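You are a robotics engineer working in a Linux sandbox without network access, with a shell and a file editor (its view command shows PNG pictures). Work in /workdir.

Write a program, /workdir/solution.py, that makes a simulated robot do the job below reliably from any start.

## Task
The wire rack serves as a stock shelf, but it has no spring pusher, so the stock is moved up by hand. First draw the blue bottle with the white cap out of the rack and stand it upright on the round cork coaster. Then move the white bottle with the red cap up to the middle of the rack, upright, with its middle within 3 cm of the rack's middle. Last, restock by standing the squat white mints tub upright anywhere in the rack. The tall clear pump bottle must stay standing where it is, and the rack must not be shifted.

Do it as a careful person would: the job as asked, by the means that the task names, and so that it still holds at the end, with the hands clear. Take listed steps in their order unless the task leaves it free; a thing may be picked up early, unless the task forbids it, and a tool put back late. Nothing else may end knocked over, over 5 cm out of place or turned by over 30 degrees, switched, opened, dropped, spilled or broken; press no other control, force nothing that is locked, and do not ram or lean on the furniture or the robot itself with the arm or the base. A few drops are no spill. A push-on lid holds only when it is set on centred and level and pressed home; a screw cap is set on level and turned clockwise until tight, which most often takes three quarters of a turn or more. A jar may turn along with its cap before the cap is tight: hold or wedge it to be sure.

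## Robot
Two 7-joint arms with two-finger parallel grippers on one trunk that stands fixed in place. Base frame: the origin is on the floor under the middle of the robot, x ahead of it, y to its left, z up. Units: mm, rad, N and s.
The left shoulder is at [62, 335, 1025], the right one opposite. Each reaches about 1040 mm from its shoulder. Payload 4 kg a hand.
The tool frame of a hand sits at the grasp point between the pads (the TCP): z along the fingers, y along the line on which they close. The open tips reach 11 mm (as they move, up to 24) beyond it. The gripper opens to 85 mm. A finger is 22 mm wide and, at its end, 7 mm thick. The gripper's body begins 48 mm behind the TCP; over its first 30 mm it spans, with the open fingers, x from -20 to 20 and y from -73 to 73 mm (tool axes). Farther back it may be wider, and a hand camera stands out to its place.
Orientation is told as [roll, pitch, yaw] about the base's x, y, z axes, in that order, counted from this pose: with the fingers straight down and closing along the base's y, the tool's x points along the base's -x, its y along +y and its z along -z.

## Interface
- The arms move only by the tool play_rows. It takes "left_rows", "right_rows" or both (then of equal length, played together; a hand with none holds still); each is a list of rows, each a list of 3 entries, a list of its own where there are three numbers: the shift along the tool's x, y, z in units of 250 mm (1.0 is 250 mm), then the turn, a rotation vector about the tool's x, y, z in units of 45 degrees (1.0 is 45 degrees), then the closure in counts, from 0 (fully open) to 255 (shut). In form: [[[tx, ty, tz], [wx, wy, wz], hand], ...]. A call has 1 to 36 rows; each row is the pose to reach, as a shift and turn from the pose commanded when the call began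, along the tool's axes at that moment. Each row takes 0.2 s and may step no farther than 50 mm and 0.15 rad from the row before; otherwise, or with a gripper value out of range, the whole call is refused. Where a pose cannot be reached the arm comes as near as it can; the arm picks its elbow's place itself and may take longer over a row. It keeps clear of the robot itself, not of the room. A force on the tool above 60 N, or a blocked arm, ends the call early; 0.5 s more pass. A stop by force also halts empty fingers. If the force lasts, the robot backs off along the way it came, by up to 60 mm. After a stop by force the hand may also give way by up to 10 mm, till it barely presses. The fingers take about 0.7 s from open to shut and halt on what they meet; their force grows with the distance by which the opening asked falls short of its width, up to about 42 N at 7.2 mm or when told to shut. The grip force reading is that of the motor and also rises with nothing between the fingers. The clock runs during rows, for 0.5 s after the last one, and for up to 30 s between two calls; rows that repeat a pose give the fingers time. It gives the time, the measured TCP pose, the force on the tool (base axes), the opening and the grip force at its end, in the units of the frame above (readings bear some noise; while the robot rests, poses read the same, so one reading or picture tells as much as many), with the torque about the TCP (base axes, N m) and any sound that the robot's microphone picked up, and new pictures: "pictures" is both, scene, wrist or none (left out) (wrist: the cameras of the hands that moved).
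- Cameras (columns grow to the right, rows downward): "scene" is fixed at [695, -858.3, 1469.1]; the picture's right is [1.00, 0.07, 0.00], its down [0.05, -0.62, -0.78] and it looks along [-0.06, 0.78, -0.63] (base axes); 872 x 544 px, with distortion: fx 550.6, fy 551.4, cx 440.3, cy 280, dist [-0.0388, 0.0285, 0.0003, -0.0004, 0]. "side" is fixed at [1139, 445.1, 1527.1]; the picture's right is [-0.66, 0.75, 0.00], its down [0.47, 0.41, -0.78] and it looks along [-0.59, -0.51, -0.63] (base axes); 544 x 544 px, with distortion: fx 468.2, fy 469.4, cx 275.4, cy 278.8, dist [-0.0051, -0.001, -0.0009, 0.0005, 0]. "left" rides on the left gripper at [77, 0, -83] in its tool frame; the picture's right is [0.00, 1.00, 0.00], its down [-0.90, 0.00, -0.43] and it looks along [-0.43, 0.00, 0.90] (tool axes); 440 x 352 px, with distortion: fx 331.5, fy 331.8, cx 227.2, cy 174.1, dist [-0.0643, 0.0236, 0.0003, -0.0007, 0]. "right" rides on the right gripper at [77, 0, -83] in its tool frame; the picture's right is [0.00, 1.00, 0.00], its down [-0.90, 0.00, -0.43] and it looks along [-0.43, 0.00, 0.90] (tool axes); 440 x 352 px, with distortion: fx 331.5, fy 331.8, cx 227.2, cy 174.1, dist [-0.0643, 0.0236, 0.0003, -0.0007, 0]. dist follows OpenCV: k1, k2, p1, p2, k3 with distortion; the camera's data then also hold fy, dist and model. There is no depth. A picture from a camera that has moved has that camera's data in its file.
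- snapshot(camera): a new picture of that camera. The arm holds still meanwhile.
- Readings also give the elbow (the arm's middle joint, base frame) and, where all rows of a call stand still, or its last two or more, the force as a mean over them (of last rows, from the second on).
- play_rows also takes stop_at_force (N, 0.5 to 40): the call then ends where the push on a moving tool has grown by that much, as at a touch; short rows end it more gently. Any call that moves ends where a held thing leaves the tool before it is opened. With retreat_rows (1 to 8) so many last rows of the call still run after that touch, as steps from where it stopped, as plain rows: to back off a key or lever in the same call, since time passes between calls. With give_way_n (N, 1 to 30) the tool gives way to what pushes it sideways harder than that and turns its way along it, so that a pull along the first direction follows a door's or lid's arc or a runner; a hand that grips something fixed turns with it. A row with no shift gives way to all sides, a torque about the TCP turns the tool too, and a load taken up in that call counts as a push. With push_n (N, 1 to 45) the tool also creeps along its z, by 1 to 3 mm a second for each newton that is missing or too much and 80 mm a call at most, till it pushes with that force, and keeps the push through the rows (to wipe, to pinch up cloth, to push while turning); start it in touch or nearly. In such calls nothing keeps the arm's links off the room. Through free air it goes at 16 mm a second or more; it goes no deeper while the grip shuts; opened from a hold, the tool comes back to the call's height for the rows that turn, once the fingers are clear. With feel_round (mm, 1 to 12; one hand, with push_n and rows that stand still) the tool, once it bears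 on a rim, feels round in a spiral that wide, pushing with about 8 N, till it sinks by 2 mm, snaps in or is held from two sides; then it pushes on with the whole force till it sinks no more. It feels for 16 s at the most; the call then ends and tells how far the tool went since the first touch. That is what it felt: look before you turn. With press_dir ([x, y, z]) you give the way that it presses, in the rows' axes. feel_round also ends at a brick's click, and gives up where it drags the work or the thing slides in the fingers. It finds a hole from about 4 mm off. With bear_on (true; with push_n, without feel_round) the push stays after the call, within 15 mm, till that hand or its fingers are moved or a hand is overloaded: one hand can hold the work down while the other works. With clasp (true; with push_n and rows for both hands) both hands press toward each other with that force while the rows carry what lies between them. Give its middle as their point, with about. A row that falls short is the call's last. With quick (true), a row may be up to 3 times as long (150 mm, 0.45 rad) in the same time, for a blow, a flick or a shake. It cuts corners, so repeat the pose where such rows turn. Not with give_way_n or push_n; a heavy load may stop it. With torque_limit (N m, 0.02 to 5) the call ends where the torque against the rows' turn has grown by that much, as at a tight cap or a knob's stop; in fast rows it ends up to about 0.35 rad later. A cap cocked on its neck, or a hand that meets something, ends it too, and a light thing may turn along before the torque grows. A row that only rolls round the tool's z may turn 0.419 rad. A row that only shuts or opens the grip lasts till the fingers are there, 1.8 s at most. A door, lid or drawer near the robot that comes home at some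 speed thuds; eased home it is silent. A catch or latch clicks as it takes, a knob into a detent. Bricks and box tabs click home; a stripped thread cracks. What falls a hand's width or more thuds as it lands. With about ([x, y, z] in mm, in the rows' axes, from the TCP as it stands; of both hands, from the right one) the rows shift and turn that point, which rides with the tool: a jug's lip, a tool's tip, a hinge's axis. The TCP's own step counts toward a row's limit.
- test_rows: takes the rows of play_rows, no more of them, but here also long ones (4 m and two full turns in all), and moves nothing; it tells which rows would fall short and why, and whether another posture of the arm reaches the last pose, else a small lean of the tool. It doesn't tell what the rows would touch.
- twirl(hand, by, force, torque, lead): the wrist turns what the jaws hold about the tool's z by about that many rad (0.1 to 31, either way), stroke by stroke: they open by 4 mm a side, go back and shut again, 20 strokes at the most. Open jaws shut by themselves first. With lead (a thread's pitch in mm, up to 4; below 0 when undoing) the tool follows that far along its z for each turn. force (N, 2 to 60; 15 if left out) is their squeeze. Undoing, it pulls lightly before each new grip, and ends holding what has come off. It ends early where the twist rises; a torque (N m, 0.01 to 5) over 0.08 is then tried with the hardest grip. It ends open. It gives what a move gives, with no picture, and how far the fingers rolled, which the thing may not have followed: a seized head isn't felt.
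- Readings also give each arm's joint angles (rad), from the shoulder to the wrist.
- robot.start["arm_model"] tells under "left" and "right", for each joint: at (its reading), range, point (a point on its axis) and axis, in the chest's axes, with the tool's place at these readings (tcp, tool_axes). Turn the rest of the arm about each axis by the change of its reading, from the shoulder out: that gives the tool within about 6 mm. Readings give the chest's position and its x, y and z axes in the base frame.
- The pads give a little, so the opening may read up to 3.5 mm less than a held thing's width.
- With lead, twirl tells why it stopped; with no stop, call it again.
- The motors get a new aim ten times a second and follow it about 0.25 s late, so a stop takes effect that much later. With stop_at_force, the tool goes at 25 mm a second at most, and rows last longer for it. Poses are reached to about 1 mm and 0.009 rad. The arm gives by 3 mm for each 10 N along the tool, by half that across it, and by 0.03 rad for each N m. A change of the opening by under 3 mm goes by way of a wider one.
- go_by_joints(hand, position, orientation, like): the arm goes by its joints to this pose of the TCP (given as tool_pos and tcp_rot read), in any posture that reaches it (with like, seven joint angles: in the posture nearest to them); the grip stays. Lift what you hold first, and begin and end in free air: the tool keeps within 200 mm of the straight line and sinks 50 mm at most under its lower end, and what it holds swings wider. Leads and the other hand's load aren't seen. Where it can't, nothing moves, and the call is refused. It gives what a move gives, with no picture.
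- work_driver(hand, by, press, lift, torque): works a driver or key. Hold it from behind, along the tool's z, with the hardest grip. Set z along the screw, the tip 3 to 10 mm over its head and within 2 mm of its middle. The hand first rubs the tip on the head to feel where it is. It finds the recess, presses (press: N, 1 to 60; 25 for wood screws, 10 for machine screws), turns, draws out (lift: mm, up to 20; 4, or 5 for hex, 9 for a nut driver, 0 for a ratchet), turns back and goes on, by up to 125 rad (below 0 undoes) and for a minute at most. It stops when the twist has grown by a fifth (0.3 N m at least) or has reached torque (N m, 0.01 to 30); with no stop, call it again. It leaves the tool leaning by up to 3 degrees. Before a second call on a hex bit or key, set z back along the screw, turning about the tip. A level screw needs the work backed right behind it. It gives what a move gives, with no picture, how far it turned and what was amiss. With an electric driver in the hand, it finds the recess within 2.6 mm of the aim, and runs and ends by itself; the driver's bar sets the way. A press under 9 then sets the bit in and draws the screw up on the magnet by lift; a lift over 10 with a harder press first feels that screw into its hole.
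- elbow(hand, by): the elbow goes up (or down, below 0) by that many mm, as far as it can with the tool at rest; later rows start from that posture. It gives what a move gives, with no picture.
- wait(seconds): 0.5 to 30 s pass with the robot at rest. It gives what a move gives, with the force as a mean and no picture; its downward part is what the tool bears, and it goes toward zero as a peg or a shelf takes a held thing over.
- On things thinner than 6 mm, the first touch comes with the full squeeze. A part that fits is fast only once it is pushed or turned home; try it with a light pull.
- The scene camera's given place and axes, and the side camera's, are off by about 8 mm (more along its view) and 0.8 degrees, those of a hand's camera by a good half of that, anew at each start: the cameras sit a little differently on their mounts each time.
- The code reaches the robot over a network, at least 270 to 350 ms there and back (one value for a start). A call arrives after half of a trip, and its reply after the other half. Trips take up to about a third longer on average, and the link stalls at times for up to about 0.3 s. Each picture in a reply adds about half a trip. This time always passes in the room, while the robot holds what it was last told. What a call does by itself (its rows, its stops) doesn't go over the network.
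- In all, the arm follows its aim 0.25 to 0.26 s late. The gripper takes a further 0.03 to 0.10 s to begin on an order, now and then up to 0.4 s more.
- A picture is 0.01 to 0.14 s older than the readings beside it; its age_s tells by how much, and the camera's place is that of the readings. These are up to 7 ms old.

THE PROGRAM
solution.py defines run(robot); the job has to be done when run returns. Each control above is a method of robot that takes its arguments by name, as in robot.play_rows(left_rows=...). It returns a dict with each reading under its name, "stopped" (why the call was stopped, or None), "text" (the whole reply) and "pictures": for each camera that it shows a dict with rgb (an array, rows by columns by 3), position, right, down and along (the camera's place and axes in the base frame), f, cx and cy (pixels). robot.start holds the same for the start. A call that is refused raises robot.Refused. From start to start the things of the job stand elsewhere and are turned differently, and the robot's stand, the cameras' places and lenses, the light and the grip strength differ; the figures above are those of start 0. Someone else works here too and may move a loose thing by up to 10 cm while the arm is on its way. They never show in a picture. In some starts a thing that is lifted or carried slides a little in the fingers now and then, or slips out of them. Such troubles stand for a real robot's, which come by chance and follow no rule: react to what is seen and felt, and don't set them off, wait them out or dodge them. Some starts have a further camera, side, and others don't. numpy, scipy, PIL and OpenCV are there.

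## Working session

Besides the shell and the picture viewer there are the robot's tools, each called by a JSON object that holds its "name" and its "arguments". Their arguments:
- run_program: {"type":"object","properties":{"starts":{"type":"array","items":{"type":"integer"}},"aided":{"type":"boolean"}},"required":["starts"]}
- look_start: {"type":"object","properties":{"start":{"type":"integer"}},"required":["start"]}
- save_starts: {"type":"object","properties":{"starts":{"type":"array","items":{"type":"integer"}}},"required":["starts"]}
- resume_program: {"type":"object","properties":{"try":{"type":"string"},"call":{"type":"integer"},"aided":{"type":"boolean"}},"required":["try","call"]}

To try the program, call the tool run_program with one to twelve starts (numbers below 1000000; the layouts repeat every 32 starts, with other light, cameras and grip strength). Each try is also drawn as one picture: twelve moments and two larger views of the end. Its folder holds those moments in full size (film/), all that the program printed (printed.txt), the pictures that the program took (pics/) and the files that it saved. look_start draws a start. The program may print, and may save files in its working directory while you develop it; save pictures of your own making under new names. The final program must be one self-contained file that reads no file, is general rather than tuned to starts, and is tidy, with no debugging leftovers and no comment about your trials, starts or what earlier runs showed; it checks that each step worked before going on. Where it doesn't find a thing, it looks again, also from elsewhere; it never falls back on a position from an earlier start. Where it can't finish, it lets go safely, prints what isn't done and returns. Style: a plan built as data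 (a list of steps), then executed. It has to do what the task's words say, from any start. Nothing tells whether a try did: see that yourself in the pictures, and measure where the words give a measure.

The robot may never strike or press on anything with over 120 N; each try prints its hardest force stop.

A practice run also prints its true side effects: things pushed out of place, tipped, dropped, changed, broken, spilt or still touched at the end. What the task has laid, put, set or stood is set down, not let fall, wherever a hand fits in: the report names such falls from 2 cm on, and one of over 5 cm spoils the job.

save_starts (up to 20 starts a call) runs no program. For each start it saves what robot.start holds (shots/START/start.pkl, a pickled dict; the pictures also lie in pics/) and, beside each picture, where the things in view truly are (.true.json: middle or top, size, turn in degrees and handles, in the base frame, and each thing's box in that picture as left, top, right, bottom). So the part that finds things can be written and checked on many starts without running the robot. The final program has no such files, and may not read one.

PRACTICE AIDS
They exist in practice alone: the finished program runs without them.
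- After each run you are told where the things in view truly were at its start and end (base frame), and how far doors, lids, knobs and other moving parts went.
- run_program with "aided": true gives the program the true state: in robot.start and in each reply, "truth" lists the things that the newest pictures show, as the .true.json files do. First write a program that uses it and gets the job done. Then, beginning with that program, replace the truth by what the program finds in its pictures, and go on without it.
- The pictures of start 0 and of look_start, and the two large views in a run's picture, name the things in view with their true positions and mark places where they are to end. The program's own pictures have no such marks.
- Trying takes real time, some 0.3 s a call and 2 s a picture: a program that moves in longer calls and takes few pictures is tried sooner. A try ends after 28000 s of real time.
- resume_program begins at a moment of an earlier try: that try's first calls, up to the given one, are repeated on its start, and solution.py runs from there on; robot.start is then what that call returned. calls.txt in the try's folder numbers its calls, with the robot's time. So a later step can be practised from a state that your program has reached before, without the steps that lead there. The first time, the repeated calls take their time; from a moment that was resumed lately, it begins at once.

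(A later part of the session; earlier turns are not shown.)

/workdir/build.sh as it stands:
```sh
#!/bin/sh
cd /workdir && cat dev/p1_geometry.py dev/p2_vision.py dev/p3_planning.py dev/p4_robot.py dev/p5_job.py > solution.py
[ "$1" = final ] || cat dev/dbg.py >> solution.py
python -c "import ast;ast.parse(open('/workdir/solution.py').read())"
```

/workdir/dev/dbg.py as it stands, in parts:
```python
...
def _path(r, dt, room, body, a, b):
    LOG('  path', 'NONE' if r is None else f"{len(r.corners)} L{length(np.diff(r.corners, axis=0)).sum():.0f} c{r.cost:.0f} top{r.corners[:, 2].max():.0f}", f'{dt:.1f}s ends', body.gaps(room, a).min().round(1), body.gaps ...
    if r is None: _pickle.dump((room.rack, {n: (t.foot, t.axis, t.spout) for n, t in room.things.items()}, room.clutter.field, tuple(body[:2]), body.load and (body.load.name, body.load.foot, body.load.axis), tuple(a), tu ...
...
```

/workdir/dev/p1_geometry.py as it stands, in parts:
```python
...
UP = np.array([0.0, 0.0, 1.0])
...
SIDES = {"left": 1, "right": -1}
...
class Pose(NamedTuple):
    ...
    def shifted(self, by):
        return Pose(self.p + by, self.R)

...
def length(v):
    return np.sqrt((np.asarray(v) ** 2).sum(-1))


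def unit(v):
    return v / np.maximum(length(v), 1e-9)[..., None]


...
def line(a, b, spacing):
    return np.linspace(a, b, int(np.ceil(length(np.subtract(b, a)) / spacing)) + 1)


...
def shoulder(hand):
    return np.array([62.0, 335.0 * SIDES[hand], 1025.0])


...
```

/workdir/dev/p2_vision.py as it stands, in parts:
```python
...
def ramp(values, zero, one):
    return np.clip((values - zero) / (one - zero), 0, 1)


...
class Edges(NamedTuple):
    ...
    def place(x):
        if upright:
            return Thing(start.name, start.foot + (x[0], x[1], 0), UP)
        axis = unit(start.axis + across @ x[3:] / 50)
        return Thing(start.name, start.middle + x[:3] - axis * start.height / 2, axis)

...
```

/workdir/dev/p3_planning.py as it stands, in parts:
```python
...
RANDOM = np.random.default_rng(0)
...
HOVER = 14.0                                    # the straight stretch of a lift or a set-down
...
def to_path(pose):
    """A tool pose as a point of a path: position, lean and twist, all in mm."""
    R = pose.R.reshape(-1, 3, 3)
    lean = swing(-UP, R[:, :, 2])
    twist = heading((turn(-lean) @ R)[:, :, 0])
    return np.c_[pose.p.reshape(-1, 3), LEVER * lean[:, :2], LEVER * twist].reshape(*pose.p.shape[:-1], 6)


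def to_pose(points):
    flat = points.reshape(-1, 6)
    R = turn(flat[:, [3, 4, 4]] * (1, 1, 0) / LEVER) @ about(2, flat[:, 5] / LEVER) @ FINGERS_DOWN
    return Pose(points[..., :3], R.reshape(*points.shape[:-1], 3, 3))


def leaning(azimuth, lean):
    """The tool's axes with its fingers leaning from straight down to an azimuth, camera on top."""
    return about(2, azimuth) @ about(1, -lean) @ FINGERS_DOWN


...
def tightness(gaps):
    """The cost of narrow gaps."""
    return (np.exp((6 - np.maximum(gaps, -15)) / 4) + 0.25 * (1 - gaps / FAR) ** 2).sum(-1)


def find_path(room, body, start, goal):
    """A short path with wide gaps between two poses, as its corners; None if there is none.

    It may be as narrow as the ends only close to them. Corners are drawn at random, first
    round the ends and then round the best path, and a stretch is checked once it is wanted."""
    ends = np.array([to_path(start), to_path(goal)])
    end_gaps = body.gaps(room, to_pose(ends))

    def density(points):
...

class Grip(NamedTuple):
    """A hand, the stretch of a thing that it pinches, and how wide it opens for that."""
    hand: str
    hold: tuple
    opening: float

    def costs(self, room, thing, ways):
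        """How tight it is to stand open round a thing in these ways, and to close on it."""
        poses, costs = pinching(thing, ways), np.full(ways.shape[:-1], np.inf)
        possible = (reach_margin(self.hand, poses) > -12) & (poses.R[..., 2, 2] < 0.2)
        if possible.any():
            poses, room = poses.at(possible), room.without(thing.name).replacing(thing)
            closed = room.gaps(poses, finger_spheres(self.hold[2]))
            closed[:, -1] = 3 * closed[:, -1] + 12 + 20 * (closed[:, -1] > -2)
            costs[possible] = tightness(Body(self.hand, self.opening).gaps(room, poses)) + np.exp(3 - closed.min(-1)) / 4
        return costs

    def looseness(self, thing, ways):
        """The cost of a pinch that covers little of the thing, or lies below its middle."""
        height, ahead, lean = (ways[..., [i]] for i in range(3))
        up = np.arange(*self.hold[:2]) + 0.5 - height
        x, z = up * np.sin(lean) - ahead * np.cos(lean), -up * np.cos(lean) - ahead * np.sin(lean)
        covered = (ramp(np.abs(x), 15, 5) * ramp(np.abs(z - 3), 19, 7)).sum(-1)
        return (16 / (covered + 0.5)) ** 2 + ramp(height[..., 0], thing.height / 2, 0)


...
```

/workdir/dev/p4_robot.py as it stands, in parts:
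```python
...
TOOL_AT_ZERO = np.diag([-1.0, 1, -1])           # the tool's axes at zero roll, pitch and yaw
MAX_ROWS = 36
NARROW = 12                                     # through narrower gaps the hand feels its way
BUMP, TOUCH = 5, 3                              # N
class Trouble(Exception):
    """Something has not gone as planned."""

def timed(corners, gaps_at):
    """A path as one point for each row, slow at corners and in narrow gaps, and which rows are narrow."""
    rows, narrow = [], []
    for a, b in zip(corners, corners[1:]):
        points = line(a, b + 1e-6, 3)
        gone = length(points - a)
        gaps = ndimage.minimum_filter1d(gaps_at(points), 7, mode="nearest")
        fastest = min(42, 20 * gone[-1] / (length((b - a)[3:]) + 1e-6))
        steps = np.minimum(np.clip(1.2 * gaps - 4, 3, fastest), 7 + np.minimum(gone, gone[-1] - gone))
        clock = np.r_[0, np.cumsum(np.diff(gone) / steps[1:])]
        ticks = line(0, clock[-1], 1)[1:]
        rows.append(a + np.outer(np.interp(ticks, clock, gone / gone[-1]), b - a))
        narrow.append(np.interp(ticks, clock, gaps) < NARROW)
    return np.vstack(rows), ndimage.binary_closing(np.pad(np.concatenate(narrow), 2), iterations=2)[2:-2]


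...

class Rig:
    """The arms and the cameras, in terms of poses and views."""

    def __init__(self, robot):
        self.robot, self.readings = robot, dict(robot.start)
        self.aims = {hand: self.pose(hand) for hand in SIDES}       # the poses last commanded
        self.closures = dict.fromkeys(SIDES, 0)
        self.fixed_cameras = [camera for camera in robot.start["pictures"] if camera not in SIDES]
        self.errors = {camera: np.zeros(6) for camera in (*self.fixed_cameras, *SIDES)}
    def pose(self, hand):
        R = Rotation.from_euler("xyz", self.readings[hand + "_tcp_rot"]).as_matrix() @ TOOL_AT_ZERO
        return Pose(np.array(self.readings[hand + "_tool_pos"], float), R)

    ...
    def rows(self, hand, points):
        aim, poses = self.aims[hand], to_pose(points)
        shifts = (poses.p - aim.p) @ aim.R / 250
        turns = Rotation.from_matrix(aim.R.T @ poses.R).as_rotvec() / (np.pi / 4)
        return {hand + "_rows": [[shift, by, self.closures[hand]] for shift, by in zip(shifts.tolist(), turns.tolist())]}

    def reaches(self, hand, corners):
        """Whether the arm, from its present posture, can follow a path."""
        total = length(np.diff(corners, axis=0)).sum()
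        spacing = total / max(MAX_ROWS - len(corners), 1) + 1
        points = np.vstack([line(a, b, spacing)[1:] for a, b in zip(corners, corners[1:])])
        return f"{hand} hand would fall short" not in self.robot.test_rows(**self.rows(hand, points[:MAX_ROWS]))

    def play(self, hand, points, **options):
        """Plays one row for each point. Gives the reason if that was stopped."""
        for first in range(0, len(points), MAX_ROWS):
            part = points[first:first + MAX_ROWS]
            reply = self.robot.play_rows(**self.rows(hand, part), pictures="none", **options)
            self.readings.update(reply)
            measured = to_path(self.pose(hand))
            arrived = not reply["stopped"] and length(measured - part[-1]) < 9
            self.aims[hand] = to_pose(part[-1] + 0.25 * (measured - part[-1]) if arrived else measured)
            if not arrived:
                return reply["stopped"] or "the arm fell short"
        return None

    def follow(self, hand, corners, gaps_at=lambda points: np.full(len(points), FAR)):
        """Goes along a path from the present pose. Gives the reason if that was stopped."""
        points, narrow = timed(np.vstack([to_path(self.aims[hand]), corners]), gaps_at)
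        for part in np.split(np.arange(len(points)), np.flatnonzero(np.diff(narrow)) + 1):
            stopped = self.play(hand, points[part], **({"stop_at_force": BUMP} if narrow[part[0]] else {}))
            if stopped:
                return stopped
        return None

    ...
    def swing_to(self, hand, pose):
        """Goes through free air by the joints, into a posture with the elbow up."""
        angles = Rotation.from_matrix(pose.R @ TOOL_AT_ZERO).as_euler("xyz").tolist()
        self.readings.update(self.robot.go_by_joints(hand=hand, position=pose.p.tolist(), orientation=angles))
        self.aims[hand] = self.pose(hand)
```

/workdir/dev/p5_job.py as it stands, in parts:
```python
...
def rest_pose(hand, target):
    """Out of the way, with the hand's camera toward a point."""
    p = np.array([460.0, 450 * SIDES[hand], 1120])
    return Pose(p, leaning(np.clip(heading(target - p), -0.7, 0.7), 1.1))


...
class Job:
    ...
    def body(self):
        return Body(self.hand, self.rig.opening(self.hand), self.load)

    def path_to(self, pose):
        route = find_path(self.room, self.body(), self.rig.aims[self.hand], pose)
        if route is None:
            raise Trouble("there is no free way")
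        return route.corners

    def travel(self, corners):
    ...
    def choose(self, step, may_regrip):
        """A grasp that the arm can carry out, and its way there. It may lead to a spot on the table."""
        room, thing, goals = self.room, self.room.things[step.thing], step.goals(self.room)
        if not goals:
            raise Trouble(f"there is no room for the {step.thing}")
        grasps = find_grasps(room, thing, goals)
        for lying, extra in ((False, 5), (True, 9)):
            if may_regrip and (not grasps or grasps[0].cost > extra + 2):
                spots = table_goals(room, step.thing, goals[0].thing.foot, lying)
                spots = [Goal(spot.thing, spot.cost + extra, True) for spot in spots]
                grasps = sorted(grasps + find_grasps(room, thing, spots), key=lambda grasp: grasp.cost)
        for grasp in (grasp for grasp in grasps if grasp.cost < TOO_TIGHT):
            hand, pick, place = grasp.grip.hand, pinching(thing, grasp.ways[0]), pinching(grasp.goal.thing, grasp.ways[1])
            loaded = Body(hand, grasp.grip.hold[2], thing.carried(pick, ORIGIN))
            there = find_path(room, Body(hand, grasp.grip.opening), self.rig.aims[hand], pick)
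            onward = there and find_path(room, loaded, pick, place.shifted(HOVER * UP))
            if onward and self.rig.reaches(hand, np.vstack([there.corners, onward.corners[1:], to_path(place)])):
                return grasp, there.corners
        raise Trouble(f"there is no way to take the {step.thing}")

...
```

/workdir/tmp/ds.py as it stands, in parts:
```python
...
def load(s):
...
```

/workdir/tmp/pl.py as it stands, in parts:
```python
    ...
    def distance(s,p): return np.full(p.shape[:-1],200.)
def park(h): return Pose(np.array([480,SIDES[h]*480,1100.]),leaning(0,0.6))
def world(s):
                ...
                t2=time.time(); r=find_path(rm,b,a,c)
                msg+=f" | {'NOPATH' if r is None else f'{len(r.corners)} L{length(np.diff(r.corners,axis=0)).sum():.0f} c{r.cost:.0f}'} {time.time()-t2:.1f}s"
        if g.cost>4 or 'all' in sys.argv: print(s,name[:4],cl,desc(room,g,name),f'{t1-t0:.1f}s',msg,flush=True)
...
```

```bash
cd /workdir; cut -c1-260 runs/006_start33/log.txt | grep -v "^\[[^]]*\]    play" | head -70;  cut -c1-260 runs/006_start36/log.txt | grep -v "^\[[^]]*\]    play"| head -30
```

```text
[1 5s cpu1]    go_b l 0  [459.6, 450.5, 1120.2] F [0.8, 0.2, 1.4] op 85.2 elb [ 132  393 1436] q [-0.7  0.2  0.4  2.  -1.1  1.5  2.2]  
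[2 10s cpu1]    go_b r 0  [460.3, -450.1, 1120.1] F [-1.0, 0.3, 0.0] op 85.3 elb [ -50 -564 1356] q [-2.   0.7 -1.5  1.9 -0.5  0.8  1.6]  
[18 48s cpu5]   rack [ 771.9 -204.4] -1.3 0.73
[18 48s cpu8]   found ('blue bottle', array([ 701.2, -205.2,  767.5])) 0.69 1.2s
[18 48s cpu9]   found ('white bottle', array([ 842.9, -204.6,  767.8])) 0.75 1.4s
[18 48s cpu14]   found ('pump bottle', array([ 828.1, -286.8,  769.7])) 0.73 4.2s
[18 48s cpu17]   found ('mints tub', array([ 720.5, -490. ,  768.4])) 0.87 2.2s
[18 48s cpu19]   found ('coaster', array([799.3, 241.9, 768. ])) 0.53 0.2s
[18 48s cpu22] LOOK 20.5s  | blue[ 701 -205    0]t1 err[-0.4 -0.7  0. ]/1 whit[ 843 -205    0]t0 err[ 0.5 -0.5  0.3]/0 pump[ 828 -287    2]t0 err[ 0.6 -0.5  1.7]/0 mint[ 721 -490    0]t1 err[ 0.1 -1.   0.4]/1 coas[799 242   0]t0 err[ 0.5 -0.1  0. ]/0 lost=
[18 48s cpu29]   grasps [1.7 2.  2.  2.3 2.6 3.  4.1 4.4 4.5 4.7] 6.4s
[18 48s cpu31]   path 5 L815 c970 top1120 1.6s ends 60.0 9.0
[18 48s cpu40]   path 9 L581 c1035 top1048 9.6s ends -1.2 13.5
[19 48s cpu40]    test every row is in reach
[19 48s cpu40] CHOSE blue bottle l c1.7 h127-1 play9.0 lean45^ spin[-2.1 -1.6] goal[799.5 241.9 774. ] 18.9s
[25 88s cpu41] LOOK 0.9s bl0.77/1.6 wh0.84/1.1 pu0.75/1.3 mi0.81/1.0 co0.64/0.6 | blue[ 701 -205    0]t1 err[-0.4 -0.7  0. ]/1 whit[ 843 -205    0]t0 err[ 0.5 -0.5  0.3]/0 pump[ 828 -287    2]t0 err[ 0.6 -0.5  1.7]/0 mint[ 721 -490    0]t1 err[ 0.1 -1.   0.4]/
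[25 88s cpu42]   path 2 L70 c217 top944 0.7s ends 34.7 9.0
[28 97s cpu42]   place 0.0 [799.5 241.9 774. ]
[28 97s cpu50]   path 9 L602 c1055 top1054 7.4s ends -1.6 13.5
[34 113s cpu51] LOOK 1.1s bl0.67/3.2 wh0.83/2.0 pu0.74/0.5 mi0.81/0.9 co0.53/0.6 | blue[788 212  58]t2 err[0.3 0.1 1.1]/1 whit[ 843 -205    0]t0 err[ 0.5 -0.5  0.3]/0 pump[ 828 -287    2]t0 err[ 0.6 -0.5  1.7]/0 mint[ 721 -490    0]t1 err[ 0.1 -1.   0.4]/1 coa
[34 113s cpu51]   place 0.0 [799.5 241.9 774. ]
[34 113s cpu51]   path 4 L57 c89 top951 0.2s ends 50.5 13.5
[40 122s cpu52] LOOK 1.1s bl0.65/0.8 wh0.83/2.0 pu0.73/0.6 mi0.81/1.0 co0.51/0.7 | blue[800 241   7]t0 err[0.  0.3 1. ]/-1 whit[ 843 -205    0]t0 err[ 0.5 -0.5  0.3]/0 pump[ 828 -287    2]t0 err[ 0.6 -0.5  1.7]/0 mint[ 721 -490    0]t1 err[ 0.1 -1.   0.4]/1 co
[41 126s cpu53]   path 3 L519 c676 top1120 1.0s ends 7.5 60.0
[48 136s cpu55] LOOK 1.3s bl0.84/2.1 wh0.77/1.4 pu0.74/0.5 mi0.78/1.0 co0.49/0.2 | blue[800 241   7]t0 err[1.  1.3 2. ]/0 whit[ 843 -205    0]t0 err[ 0.5 -0.5  0.3]/0 pump[ 828 -287    2]t0 err[ 0.6 -0.5  1.7]/0 mint[ 721 -490    0]t1 err[ 0.1 -1.   0.4]/1 coa
[48 136s cpu63]   grasps [2.3 2.3 2.4 2.4 2.4 2.8 2.9 3.  3.1 3.1] 8.0s
[48 136s cpu63]   path 3 L662 c854 top1120 0.5s ends 60.0 8.8
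[48 136s cpu64]   path 5 L94 c661 top929 1.4s ends -0.9 13.5
[49 136s cpu64]    test every row is in reach
[49 136s cpu64] CHOSE white bottle r c2.3 h128-4 play9.0 lean31^ spin[-32.1 -32.8] goal[ 771.9 -204.4  778. ] 9.9s
[55 157s cpu65] LOOK 1.0s bl0.79/2.7 wh0.64/0.7 pu0.71/2.2 mi0.63/1.5 co0.47/0.2 | blue[800 241   7]t0 err[1.  1.3 2. ]/0 whit[ 843 -205    0]t0 err[ 0.5 -0.5  0.3]/0 pump[ 828 -287    2]t0 err[ 0.6 -0.5  1.7]/0 mint[ 721 -490    0]t1 err[ 0.1 -1.   0.4]/1 coa
[55 157s cpu66]   path 2 L70 c244 top950 0.6s ends 35.6 9.3
[58 168s cpu66]   place 0.1 [ 771.9 -204.4  778. ]
[58 168s cpu68]   path 5 L96 c689 top931 1.4s ends -1.5 13.5
[65 178s cpu69] LOOK 1.0s bl0.83/2.6 wh0.77/0.4 pu0.75/2.3 mi0.63/1.4 co0.48/0.3 | blue[800 241   7]t0 err[1.  1.3 2. ]/0 whit[ 772 -204   10]t0 err[ 0.7 -0.8 -0.2]/-1 pump[ 828 -287    2]t0 err[ 0.6 -0.5  1.7]/0 mint[ 721 -490    0]t1 err[ 0.1 -1.   0.4]/1 co
[66 182s cpu70]   path 4 L593 c744 top1120 1.3s ends 8.8 60.0
[73 194s cpu71] LOOK 1.2s bl0.84/2.1 wh0.83/1.0 pu0.75/0.4 mi0.79/0.9 co0.49/0.5 | blue[800 241   7]t0 err[1.  1.3 2. ]/0 whit[ 772 -204   10]t0 err[ 0.7 -0.8 -0.2]/0 pump[ 828 -287    2]t0 err[ 0.6 -0.5  1.7]/0 mint[ 721 -490    0]t1 err[ 0.1 -1.   0.4]/1 coa
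[73 194s cpu78]   grasps [2.3 2.7 2.8 3.4 4.7 4.9 5.1 5.5 8.2 8.3] 6.9s
[73 194s cpu80]   path 4 L457 c611 top1120 1.9s ends 60.0 9.0
[73 194s cpu95]   path NONE 15.0s ends -0.4 13.5
[73 194s cpu96]   path 4 L564 c701 top1120 1.2s ends 60.0 9.0
[73 194s cpu111]   path NONE 14.6s ends -0.4 13.5
[73 194s cpu112]   path 4 L743 c870 top1120 0.7s ends 60.0 9.0
[73 194s cpu127]   path NONE 15.7s ends -0.4 12.5
[73 194s cpu128]   path 5 L555 c692 top1120 0.9s ends 60.0 9.0
[73 194s cpu138]   path 11 L623 c977 top1013 9.7s ends -0.4 13.5
[74 194s cpu138]    test every row is in reach
[74 194s cpu138] CHOSE mints tub r c3.4 h56+2 play9.0 lean13v spin[-62.2 -41.6] goal[ 773.8 -122.4  778. ] 66.7s
[80 234s cpu139] LOOK 0.8s bl0.84/2.2 wh0.78/4.5 pu0.73/1.7 mi0.78/3.0 co0.49/0.2 | blue[800 241   7]t0 err[1.  1.3 2. ]/0 whit[ 771 -204   13]t2 err[-0.1  0.5  2. ]/2 pump[ 828 -287    2]t0 err[ 0.6 -0.5  1.7]/0 mint[ 721 -490    0]t1 err[ 0.1 -1.   0.4]/1 co
[80 234s cpu140]   path 3 L67 c198 top877 0.9s ends 34.6 9.0
[83 243s cpu140]   place 1.0 [ 773.8 -122.4  778. ]
[83 243s cpu149]   path 9 L615 c1012 top990 8.8s ends -0.9 11.3
[89 260s cpu150] LOOK 1.0s bl0.79/2.6 wh0.78/4.1 pu0.75/1.9 mi0.8/2.4 co0.44/0.1 | blue[800 241   7]t0 err[1.  1.3 2. ]/0 whit[ 771 -204   11]t0 err[ 0.3 -0.7  0.3]/0 pump[ 828 -287    2]t0 err[ 0.6 -0.5  1.7]/0 mint[ 735 -118   59]t3 err[0.7 0.  0.6]/1 coas[7
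[89 260s cpu150]   place 0.9 [ 773.8 -122.4  778. ]
[89 260s cpu150]   path 2 L54 c166 top883 0.2s ends 37.0 11.3
[95 269s cpu151] LOOK 1.0s bl0.79/2.6 wh0.83/0.8 pu0.73/2.2 mi0.76/2.6 co0.44/0.2 | blue[800 241   7]t0 err[1.  1.3 2. ]/0 whit[ 771 -204   11]t0 err[ 0.3 -0.7  0.3]/0 pump[ 828 -287    2]t0 err[ 0.6 -0.5  1.7]/0 mint[ 773 -122   11]t0 err[-0.2 -1.  -0.1]/-1 c
[96 273s cpu152]   path 4 L712 c970 top1120 0.5s ends 8.5 60.0
[103 284s cpu153] LOOK 1.0s bl0.84/2.2 wh0.82/0.5 pu0.74/0.8 mi0.85/1.8 co0.48/0.1 | blue[800 241   7]t0 err[1.  1.3 2. ]/0 whit[ 771 -204   11]t0 err[ 0.3 -0.7  0.3]/0 pump[ 828 -287    2]t0 err[ 0.6 -0.5  1.7]/0 mint[ 773 -122   11]t0 err[-0.2  0.   0.9]/0 c
[103 284s cpu153] END
[1 5s cpu1]    go_b l 0  [460.4, 450.2, 1120.1] F [0.0, -0.9, -0.7] op 85.0 elb [ -60  620 1302] q [ 1.1 -0.9  1.4  2.  -0.2  0.8  1.3]  
[2 10s cpu1]    go_b r 0  [460.1, -450.3, 1120.5] F [-0.4, 0.0, -0.3] op 85.2 elb [ 123 -399 1434] q [-0.8  0.2  0.3  1.9 -1.1  1.5  2.2]  
[18 47s cpu5]   rack [831.5  98.5] -1.3 0.7
[18 47s cpu7]   found ('blue bottle', array([795.7, 176.2, 767.9])) 0.72 1.3s
[18 47s cpu9]   found ('white bottle', array([892.7,  98.2, 767.9])) 0.69 1.4s
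[18 47s cpu13]   found ('pump bottle', array([883.3,  15.3, 769.5])) 0.69 3.6s
[18 47s cpu16]   found ('mints tub', array([ 769.8, -185.9,  769. ])) 0.82 2.0s
[18 47s cpu19]   found ('coaster', array([858.7, 541.9, 768. ])) 0.49 0.2s
[18 47s cpu21] LOOK 19.6s  | blue[796 176   0]t0 err[ 0.4 -0.5  0.4]/0 whit[893  98   0]t0 err[ 0.4 -0.5  0.3]/0 pump[883  15   2]t1 err[-0.3 -0.2  1.6]/1 mint[ 770 -186    1]t1 err[-0.4  0.   1. ]/1 coas[859 542   0]t0 err[1.8 1.  0. ]/0 lost=
[18 47s cpu27]   grasps [1.7 2.1 2.3 2.6 4.1 4.5 4.7 5. ] 5.2s
[18 47s cpu29]   path 4 L558 c722 top1120 2.0s ends 60.0 9.0
[18 47s cpu45]   path NONE 16.2s ends -0.8 13.5
[18 47s cpu47]   path 5 L686 c914 top1120 1.3s ends 60.0 8.8
[18 47s cpu63]   path NONE 16.5s ends -0.8 13.5
[18 47s cpu65]   path 4 L687 c874 top1120 1.3s ends 60.0 9.0
[18 47s cpu74]   path 9 L552 c1077 top1063 9.4s ends -0.8 13.5
[19 47s cpu74]    test left hand would fall short: row 10, 11, 12, 13, 14, 15, 16, 17 (row 10: joint 1 at its end (1 is at the shoulder); short by 22.0 mm and 0.105 rad; another posture of the arm reaches the last pose)
[19 47s cpu76]   path 5 L714 c1034 top1120 2.0s ends 60.0 8.8
[19 47s cpu85]   path 9 L577 c1166 top1012 9.0s ends -0.8 13.5
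[20 47s cpu85]    test left hand would fall short: row 11, 12, 13, 14, 15, 16, 17, 18, 19, 20, 21 (row 11: joint 1 at its end (1 is at the shoulder); short by 32.0 mm and 0.175 rad; another posture of the arm reaches the last pose)
[20 47s cpu87]   path 5 L593 c928 top1120 2.1s ends 60.0 4.0
[20 47s cpu102]   path NONE 15.1s ends -0.8 13.5
[20 47s cpu104]   path 5 L705 c1204 top1120 1.7s ends 60.0 4.0
[20 47s cpu120]   path NONE 16.2s ends -0.8 13.5
[20 47s cpu123]   path 6 L674 c1077 top1120 2.5s ends 60.0 4.0
[20 47s cpu133]   path 10 L575 c1066 top1048 10.3s ends -0.8 13.5
[21 47s cpu133]    test left hand would fall short: row 9, 10, 11, 12, 13, 14, 15, 16, 17 (row 9: joint 1 at its end (1 is at the shoulder); short by 4.0 mm and 0.017 rad; another posture of the arm reaches the last pose)
[21 47s cpu135]   path 5 L738 c1341 top1120 2.1s ends 60.0 3.8
[21 47s cpu148]   path 11 L604 c1161 top1015 13.1s ends -0.8 13.5
[22 47s cpu148]    test left hand would fall short: row 8, 9, 10, 11, 12, 13, 14, 15, 16, 17, 18, 19 (row 8: joint 1 at its end (1 is at the shoulder); short by 19.0 mm and 0.087 rad; another posture of the arm reaches the last pose)
```

```bash
cd /workdir && python - <<'EOF'
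s=open('dev/p3_planning.py').read()
a=s.index("def find_path("); b=s.index("class Grip(NamedTuple)")
s=s[:a]+'''def distances_along(path):
    return np.r_[0, np.cumsum(length(np.diff(path, axis=0)))]


def interpolated(path, marks, wanted):
    return np.column_stack([np.interp(wanted, marks, values) for values in path.T])


def respaced(path, spacing):
    gone = distances_along(path)
    return interpolated(path, gone, line(0, gone[-1] + 1e-6, spacing))


class Passage:
    """The search for a short path with wide gaps, which is as narrow as its ends only close to them."""
    BLOCKED = 1e6

    def __init__(self, room, body, start, goal):
        self.room, self.body, self.ends = room, body, np.array([to_path(start), to_path(goal)])
        self.end_gaps = body.gaps(room, to_pose(self.ends))

    def survey(self, points):
        """The cost of each mm of path at these points, and the least gap there."""
        gaps = self.body.gaps(self.room, to_pose(points))
        needed = [gap - 1.5 + 0.08 * length(points - end)[..., None] for gap, end in zip(self.end_gaps, self.ends)]
        blocked = (gaps < np.minimum(np.minimum(*needed), 3)).any(-1)
        return 1 + 5 * tightness(gaps) + self.BLOCKED * blocked, gaps.min(-1)

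    def cost(self, path):
        for spacing in (24, 4):
            densities, gaps = self.survey(respaced(path, spacing))
            if densities.max() > self.BLOCKED:
                return np.inf
            if gaps.min() > 20:
                break
        return distances_along(path)[-1] * densities.mean() + 1e-6

    def corners_round(self, end, other):
        """Points that lead away from one end: along the likely ways out, and at random."""
        R = to_pose(end).R
        ways = [UP, -R[:, 2], UP - R[:, 2], shoulder(self.body.hand) + 300 * UP - end[:3]]
        if self.body.load is not None:
            ways += [0.3 * UP + side * R @ self.body.load.axis for side in (1, -1)]
        shifts = (unit(np.array(ways))[:, None] * np.array([15, 35, 70, 120, 180])[:, None]).reshape(-1, 3)
        drawn = unit(RANDOM.normal(size=(90, 3)) + UP - R[:, 2] / 2) * np.geomspace(12, 320, 90)[:, None]
        turns = (other - end)[3:] * RANDOM.uniform(size=(90, 1)) * ramp(length(drawn), 40, 200)[:, None]
        return end + np.vstack([np.c_[shifts, 0 * shifts], np.c_[drawn, turns + RANDOM.normal(size=(90, 3)) * drawn / 4]])

    def rough_path(self):
        """The cheapest way over random corners. A stretch is checked only once it is wanted."""
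        between = np.linspace(*self.ends, 70) + RANDOM.normal((-40, 0, 130, 0, 0, 0), (80, 80, 70, 20, 20, 20), (70, 6))
        corners = np.vstack([self.ends, self.corners_round(*self.ends), self.corners_round(*self.ends[::-1]), between])
        densities, gaps = self.survey(corners)
        corners, densities, gaps = (values[densities < self.BLOCKED] for values in (corners, densities, gaps))
        spans = length(corners[:, None] - corners)
        doubt = np.maximum(spans - gaps[:, None] - gaps, 0) / 40
        costs, checked = spans * np.sqrt(np.outer(densities, densities)) * (1 + doubt), set()
        while len(checked) < 500:
            totals, before = dijkstra(costs, indices=1, return_predecessors=True)
            if np.isinf(totals[0]):
                break
            route = [0]
            while route[-1] != 1:
                route.append(before[route[-1]])
            unchecked = {tuple(sorted(pair)) for pair in zip(route, route[1:])} - checked
            if not unchecked:
                return corners[route]
            for a, b in unchecked:
                costs[a, b] = costs[b, a] = self.cost(corners[[a, b]])
            checked |= unchecked
        return None

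    def relaxed(self, path, size):
        """The cheapest path through points of a given one, each of which may shift by about that size."""
        fine = respaced(path, 5)
        marks = np.cumsum(1 / np.clip(self.survey(fine)[1], 6, 35))
        points = interpolated(fine, marks, line(marks[0], marks[-1], 0.2))
        leeway = np.minimum(size, length(points[:, None] - self.ends).min(-1) / 4)
        moves = RANDOM.normal(size=(5, 6)) / 2
        options = points[:, None] + leeway[:, None, None] * np.vstack([np.zeros(6), moves, -moves])
        densities = self.survey(options)[0]
        totals, choices = np.zeros(options.shape[1]), []
        for i in range(1, len(options)):
            steps = length(options[i][:, None] - options[i - 1]) * (densities[i][:, None] + densities[i - 1])
            choices.append((totals + steps).argmin(1))
            totals = (totals + steps).min(1)
        route = [0]
        for choice in choices[::-1]:
            route.append(choice[route[-1]])
        return options[np.arange(len(options)), route[::-1]]

    def smooth(self, path):
        cost = self.cost(path)
        for size in np.geomspace(20, 3, 16):
            trial = self.relaxed(path, size)
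            trial_cost = self.cost(trial)
            if trial_cost < cost:
                path, cost = trial, trial_cost
        return path


def find_path(room, body, start, goal):
    """A path between two tool poses, or None."""
    passage = Passage(room, body, start, goal)
    if distances_along(passage.ends)[-1] < 12:
        return passage.ends
    for _ in range(2):
        path = passage.rough_path()
        if path is not None:
            return passage.smooth(path)
    return None


'''+s[b:]
open('dev/p3_planning.py','w').write(s)

s=open('dev/p4_robot.py').read()
a=s.index("def timed("); b=s.index("class Rig:")
s=s[:a]+'''def timed(path, gaps_at):
    """A path as one point for each row, slow at its ends, bends and narrows, and which rows are narrow."""
    points = respaced(path, 3)
    gone, ways = distances_along(points), unit(np.gradient(points, axis=0))
    gaps = ndimage.minimum_filter1d(gaps_at(points), 7, mode="nearest")
    bends = length(ways - ndimage.uniform_filter1d(ways, 7, axis=0, mode="nearest"))
    steps = np.clip(np.min([1.2 * gaps - 4, 20 / (length(ways[:, 3:]) + 1e-6), 4 / (bends + 1e-6)], axis=0), 4, 42)
    steps[[0, -1]] = 4
    steps = (steps + np.abs(gone[:, None] - gone)).min(1)
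    clock = np.r_[0, np.cumsum(np.diff(gone) / steps[1:])]
    ticks = line(0, clock[-1] + 1e-6, 1)[1:]
    narrow = np.pad(np.interp(ticks, clock, gaps) < NARROW, 2)
    return interpolated(points, clock, ticks), ndimage.binary_closing(narrow, iterations=2)[2:-2]


def cut_short(path, by):
    """A path without its last so many mm."""
    gone = distances_along(path)
    return interpolated(path, gone, np.r_[gone[gone < gone[-1] - by], max(gone[-1] - by, 0)])


'''+s[b:]
a=s.index("    def reaches("); b=s.index("    def play(")
s=s[:a]+'''    def reaches(self, hand, path):
        """Whether the arm, from its present posture, can follow a path."""
        gone = distances_along(path)
        points = interpolated(path, gone, np.linspace(0, gone[-1], MAX_ROWS))
        return f"{hand} hand would fall short" not in self.robot.test_rows(**self.rows(hand, points))

'''+s[b:]
s=s.replace("def follow(self, hand, corners,","def follow(self, hand, path,").replace("np.vstack([to_path(self.aims[hand]), corners])","np.vstack([to_path(self.aims[hand]), path])")
s=s.replace("position=pose.p.tolist(), orientation=angles))","position=pose.p.tolist(), orientation=angles,\n                                                     like=ELBOW_UP))")
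s=s.replace("MAX_ROWS = 36\n","ELBOW_UP = [-0.7, 0.4, 0.0, 1.5, -1.0, 1.4, 1.8]  # joint angles of either arm at rest\nMAX_ROWS = 36\n")
open('dev/p4_robot.py','w').write(s)

s=open('dev/p5_job.py').read()
s=s.replace("p = np.array([460.0, 450 * SIDES[hand], 1120])","p = np.array([540.0, 420 * SIDES[hand], 1190])").replace("-0.7, 0.7), 1.1))","-0.7, 0.7), 1.05))")
s=s.replace('''        route = find_path(self.room, self.body(), self.rig.aims[self.hand], pose)
        if route is None:
            raise Trouble("there is no free way")
        return route.corners
''','''        path = find_path(self.room, self.body(), self.rig.aims[self.hand], pose)
        if path is None:
            raise Trouble("there is no free way")
        return path
''')
s=s.replace('''            onward = there and find_path(room, loaded, pick, place.shifted(HOVER * UP))
            if onward and self.rig.reaches(hand, np.vstack([there.corners, onward.corners[1:], to_path(place)])):
                return grasp, there.corners
''','''            onward = None if there is None else find_path(room, loaded, pick, place.shifted(HOVER * UP))
            if onward is not None and self.rig.reaches(hand, np.vstack([there, onward, to_path(place)])):
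                return grasp, there
''').replace("corners","path")
open('dev/p5_job.py','w').write(s)
s=open('dev/dbg.py').read()
s=s.replace('''f"{len(r.corners)} L{length(np.diff(r.corners, axis=0)).sum():.0f} c{r.cost:.0f} top{r.corners[:, 2].max():.0f}"''','''f"L{distances_along(r)[-1]:.0f} c{Passage(room, body, a, b).cost(r):.0f} top{r[:, 2].max():.0f}"''')
open('dev/dbg.py','w').write(s)
s=open('tmp/pl.py').read()
s=s.replace("""f'{len(r.corners)} L{length(np.diff(r.corners,axis=0)).sum():.0f} c{r.cost:.0f}'""","""f'L{distances_along(r)[-1]:.0f} c{Passage(rm,b,a,c).cost(r):.0f} z{r[:,2].max():.0f}'""").replace("np.array([480,SIDES[h]*480,1100.]),leaning(0,0.6)","np.array([540,SIDES[h]*420,1190.]),leaning(-SIDES[h]*0.7,1.05)")
open('tmp/pl.py','w').write(s)
EOF
export OMP_NUM_THREADS=1 OPENBLAS_NUM_THREADS=1
(python tmp/pl.py paths all 0 1 3 4 8 9 > tmp/o1.txt 2>&1 &  python tmp/pl.py paths all 17 20 23 27 28 30 > tmp/o2.txt 2>&1; wait); cat tmp/o1.txt tmp/o2.txt
```

```text
0 blue  r c1.7 h125-1 loose0.4 op18 lean43 az4>4 ^ gap38.2/58.1 reach58/58 6.7s  | L448 c618 z1190 1.1s | L572 c1003 z1054 2.1s | L793 c939 z1190 1.4s
0 whit  r c7.6 h149+2 loose2.4 op18 lean20 az-3>-10 ^ gap2.0/35.5 reach8/58 6.3s  | L564 c956 z1190 1.6s | NOPATH 5.9s | L514 c617 z1190 1.5s
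0 mint  r c2.3 h48-3 loose0.4 op18 lean17 az48>54 ^ gap27.9/20.3 reach58/42 8.7s  | L454 c601 z1190 1.8s | L609 c998 z979 3.4s | L626 c870 z1190 2.2s
1 blue  l c1.7 h128-1 loose0.4 op18 lean44 az-4>-4 ^ gap44.3/60.0 reach52/58 6.2s  | L784 c954 z1190 1.9s | L579 c1020 z1056 2.6s | L472 c615 z1190 1.1s
1 whit  r c2.3 h129-4 loose0.4 op18 lean31 az-26>-26 ^ gap12.8/39.1 reach53/58 8.9s  | L582 c766 z1190 2.0s | L92 c655 z933 1.5s | L543 c699 z1190 2.0s
1 mint  r c2.3 h47+1 loose0.4 op18 lean18 az48>50 ^ gap29.1/18.7 reach58/55 6.9s  | L457 c609 z1190 1.6s | L604 c954 z981 3.5s | L596 c858 z1190 1.9s
3 blue  r c5.0 h53-10 loose0.9 op18 lean68 az104>22 ^ gap8.5/36.8 reach58/58 7.3s  | L734 c1113 z1190 2.4s | L820 c1771 z987 5.4s | L829 c947 z1190 2.1s
3 whit  l c2.2 h75-4 loose0.4 op18 lean54 az-39>-50 ^ gap23.3/46.9 reach58/58 9.1s  | L711 c875 z1190 2.3s | L108 c656 z881 1.3s | L683 c835 z1190 1.8s
3 mint  r c2.3 h47-3 loose0.4 op18 lean19 az46>52 ^ gap27.5/18.5 reach58/36 6.8s  | L450 c600 z1190 1.8s | L598 c990 z981 3.4s | L654 c924 z1190 2.3s
4 blue  l c1.7 h128-0 loose0.4 op18 lean41 az0>0 ^ gap38.0/60.0 reach58/58 5.4s  | L518 c690 z1190 1.9s | L528 c1030 z1052 3.0s | L497 c644 z1190 1.3s
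4 whit  l c2.2 h133-4 loose0.4 op18 lean38 az-14>-14 ^ gap13.7/32.4 reach52/58 7.8s  | L581 c755 z1190 1.8s | L78 c587 z932 1.4s | L545 c691 z1190 1.7s
4 mint  l c3.6 h56-2 loose0.5 op18 lean33 az-30>-29 ^ gap37.0/7.3 reach20/58 6.6s  | L776 c925 z1190 2.6s | L594 c975 z989 3.5s | L547 c861 z1190 2.0s
8 blue  l c3.6 h121-10 loose0.6 op18 lean92 az33>40 ^ gap10.7/43.1 reach34/58 4.7s  | L787 c1026 z1190 1.2s | L613 c1789 z1021 2.2s | L605 c757 z1190 1.3s
8 whit  r c1.7 h126-1 loose0.4 op18 lean45 az-1>-1 ^ gap57.1/49.7 reach52/58 6.7s  | L660 c819 z1190 1.9s | L88 c491 z930 1.2s | L622 c788 z1190 1.6s
8 mint  r c2.5 h51+2 loose0.4 op18 lean18 az47>51 ^ gap32.3/16.8 reach58/23 8.6s  | L477 c617 z1190 1.8s | L411 c760 z971 3.1s | L598 c843 z1190 2.2s
9 blue  l c11.2 h121-17 loose3.3 op18 lean95 az-15>-47 ^ gap2.5/43.4 reach11/28 6.0s  | L697 c1403 z1190 3.1s | L691 c2413 z1023 4.9s | L475 c570 z1190 1.6s
9 whit  l c5.4 h129-12 loose0.9 op18 lean74 az17>-58 ^ gap6.4/36.8 reach13/58 8.1s  | L726 c1114 z1190 2.3s | L445 c1310 z965 3.5s | L517 c641 z1190 1.8s
9 mint  l c4.5 h38-2 loose0.4 op18 lean49 az1>13 ^ gap20.5/4.5 reach30/58 7.5s  | L787 c961 z1190 2.4s | L627 c1155 z996 3.3s | L618 c1612 z1190 3.5s
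17 blue  r c1.8 h127-1 loose0.4 op18 lean45 az16>16 ^ gap38.2/60.0 reach58/48 6.6s  | L420 c579 z1190 1.0s | L560 c1040 z1056 2.2s | L742 c899 z1190 1.3s
17 whit  r c15.6 h152-1 loose5.2 op18 lean32 az-1>-14 ^ gap-0.4/35.8 reach1/58 5.9s  | L581 c1190 z1190 1.5s | NOPATH 5.7s | L513 c606 z1190 1.6s
17 mint  r c2.2 h47-3 loose0.3 op18 lean24 az48>51 ^ gap28.2/21.5 reach54/40 7.2s  | L477 c626 z1190 1.6s | L604 c938 z980 3.6s | L605 c857 z1190 2.3s
20 blue  l c3.6 h77-11 loose0.7 op18 lean84 az154>38 ^ gap12.1/36.0 reach49/58 6.7s  | L778 c994 z1190 2.2s | L693 c1598 z989 4.5s | L627 c745 z1190 1.7s
20 whit  l c2.8 h71-4 loose0.4 op18 lean44 az-0>0 ^ gap24.0/23.3 reach58/58 9.5s  | L768 c909 z1190 2.3s | L323 c835 z910 3.1s | L703 c867 z1190 1.9s
20 mint  r c2.3 h48+2 loose0.4 op18 lean17 az45>52 ^ gap29.3/18.7 reach58/51 8.5s  | L435 c582 z1190 1.4s | L609 c959 z983 3.3s | L675 c924 z1190 2.2s
23 blue  l c4.4 h127-11 loose1.0 op18 lean52 az-88>66 ^ gap7.7/60.0 reach16/58 4.5s  | L715 c909 z1190 1.8s | L560 c1232 z954 3.0s | L671 c777 z1190 1.6s
23 whit  l c2.9 h134-9 loose0.7 op18 lean70 az-62>-59 ^ gap12.4/39.1 reach35/58 7.7s  | L643 c808 z1190 1.9s | L84 c732 z933 1.6s | L601 c731 z1190 1.6s
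23 mint  r c4.6 h32-1 loose0.4 op18 lean48 az8>12 ^ gap13.3/5.0 reach58/58 5.7s  | L519 c699 z1190 1.9s | L595 c1253 z966 3.3s | L755 c1784 z1190 9.9s
27 blue  l c7.5 h27-12 loose1.8 op18 lean57 az-73>16 ^ gap5.8/9.8 reach12/58 5.0s  | L789 c1140 z1190 2.6s | L725 c1797 z971 4.5s | L575 c755 z1190 1.4s
27 whit  l c2.3 h127-1 loose0.4 op18 lean45 az-1>-2 ^ gap32.2/41.3 reach51/58 6.6s  | L598 c761 z1190 2.0s | L152 c515 z951 1.7s | L612 c781 z1190 1.5s
27 mint  l c4.8 h31-9 loose0.6 op18 lean45 az-18>-7 ^ gap12.8/6.2 reach22/58 6.3s  | L815 c977 z1190 2.0s | L600 c1210 z963 3.7s | L605 c1359 z1190 2.7s
28 blue  l c6.4 h40-12 loose1.6 op18 lean59 az-84>38 ^ gap4.9/22.8 reach11/58 4.0s  | L875 c1396 z1190 1.9s | NOPATH 14.8s | L665 c805 z1190 2.0s
28 whit  l c17.3 h27-13 loose2.0 op18 lean62 az-60>-54 ^ gap-0.8/0.7 reach5/58 6.7s  | L870 c1698 z1190 2.5s | NOPATH 14.8s | L752 c1201 z1190 2.8s
28 mint  r c2.3 h49-1 loose0.3 op18 lean27 az51>51 ^ gap30.9/20.0 reach58/29 6.0s  | L461 c609 z1190 1.6s | L593 c922 z982 3.2s | L650 c915 z1190 2.4s
30 blue  l c5.4 h141-9 loose1.3 op18 lean33 az31>-75 v gap7.3/60.0 reach58/58 5.2s  | L763 c992 z1190 1.9s | L782 c2372 z994 4.0s | L634 c750 z1190 1.9s
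30 whit  r c2.2 h131-6 loose0.5 op18 lean51 az-4>-4 ^ gap19.2/47.1 reach37/58 6.4s  | L646 c834 z1190 2.2s | L365 c778 z1028 3.3s | L599 c753 z1190 1.7s
30 mint  r c2.4 h52+2 loose0.4 op18 lean16 az47>52 ^ gap33.0/19.8 reach58/45 7.6s  | L476 c613 z1190 1.4s | L395 c745 z971 2.3s | L567 c772 z1190 2.1s
```

```bash
cd /workdir && ./build.sh && cat > show.sh <<'EOF'
#!/bin/sh
# show.sh run start [width]: the log without plain moves
grep -v "^\[[^]]*\]    \(play\|go_b\).*\]  *$" runs/$1_start$2/log.txt | cut -c1-${3:-220}
EOF
cat > brief.sh <<'EOF'
#!/bin/sh
for d in runs/$1_start*; do echo "== $d"; grep -E "CHOSE|PRINT|Error|END|NONE|fall short|STOP|lost=\{" $d/log.txt | grep -v " 3 \[.*as was asked" | sed 's/ elb .*STOP/ STOP/; s/LOOK\(.*\)|.*lost/LOOK\1 lost/' | cut -c1-${2:-200} | head -${3:-14}; done
EOF
chmod +x show.sh brief.sh
```

```text
(no output)
```

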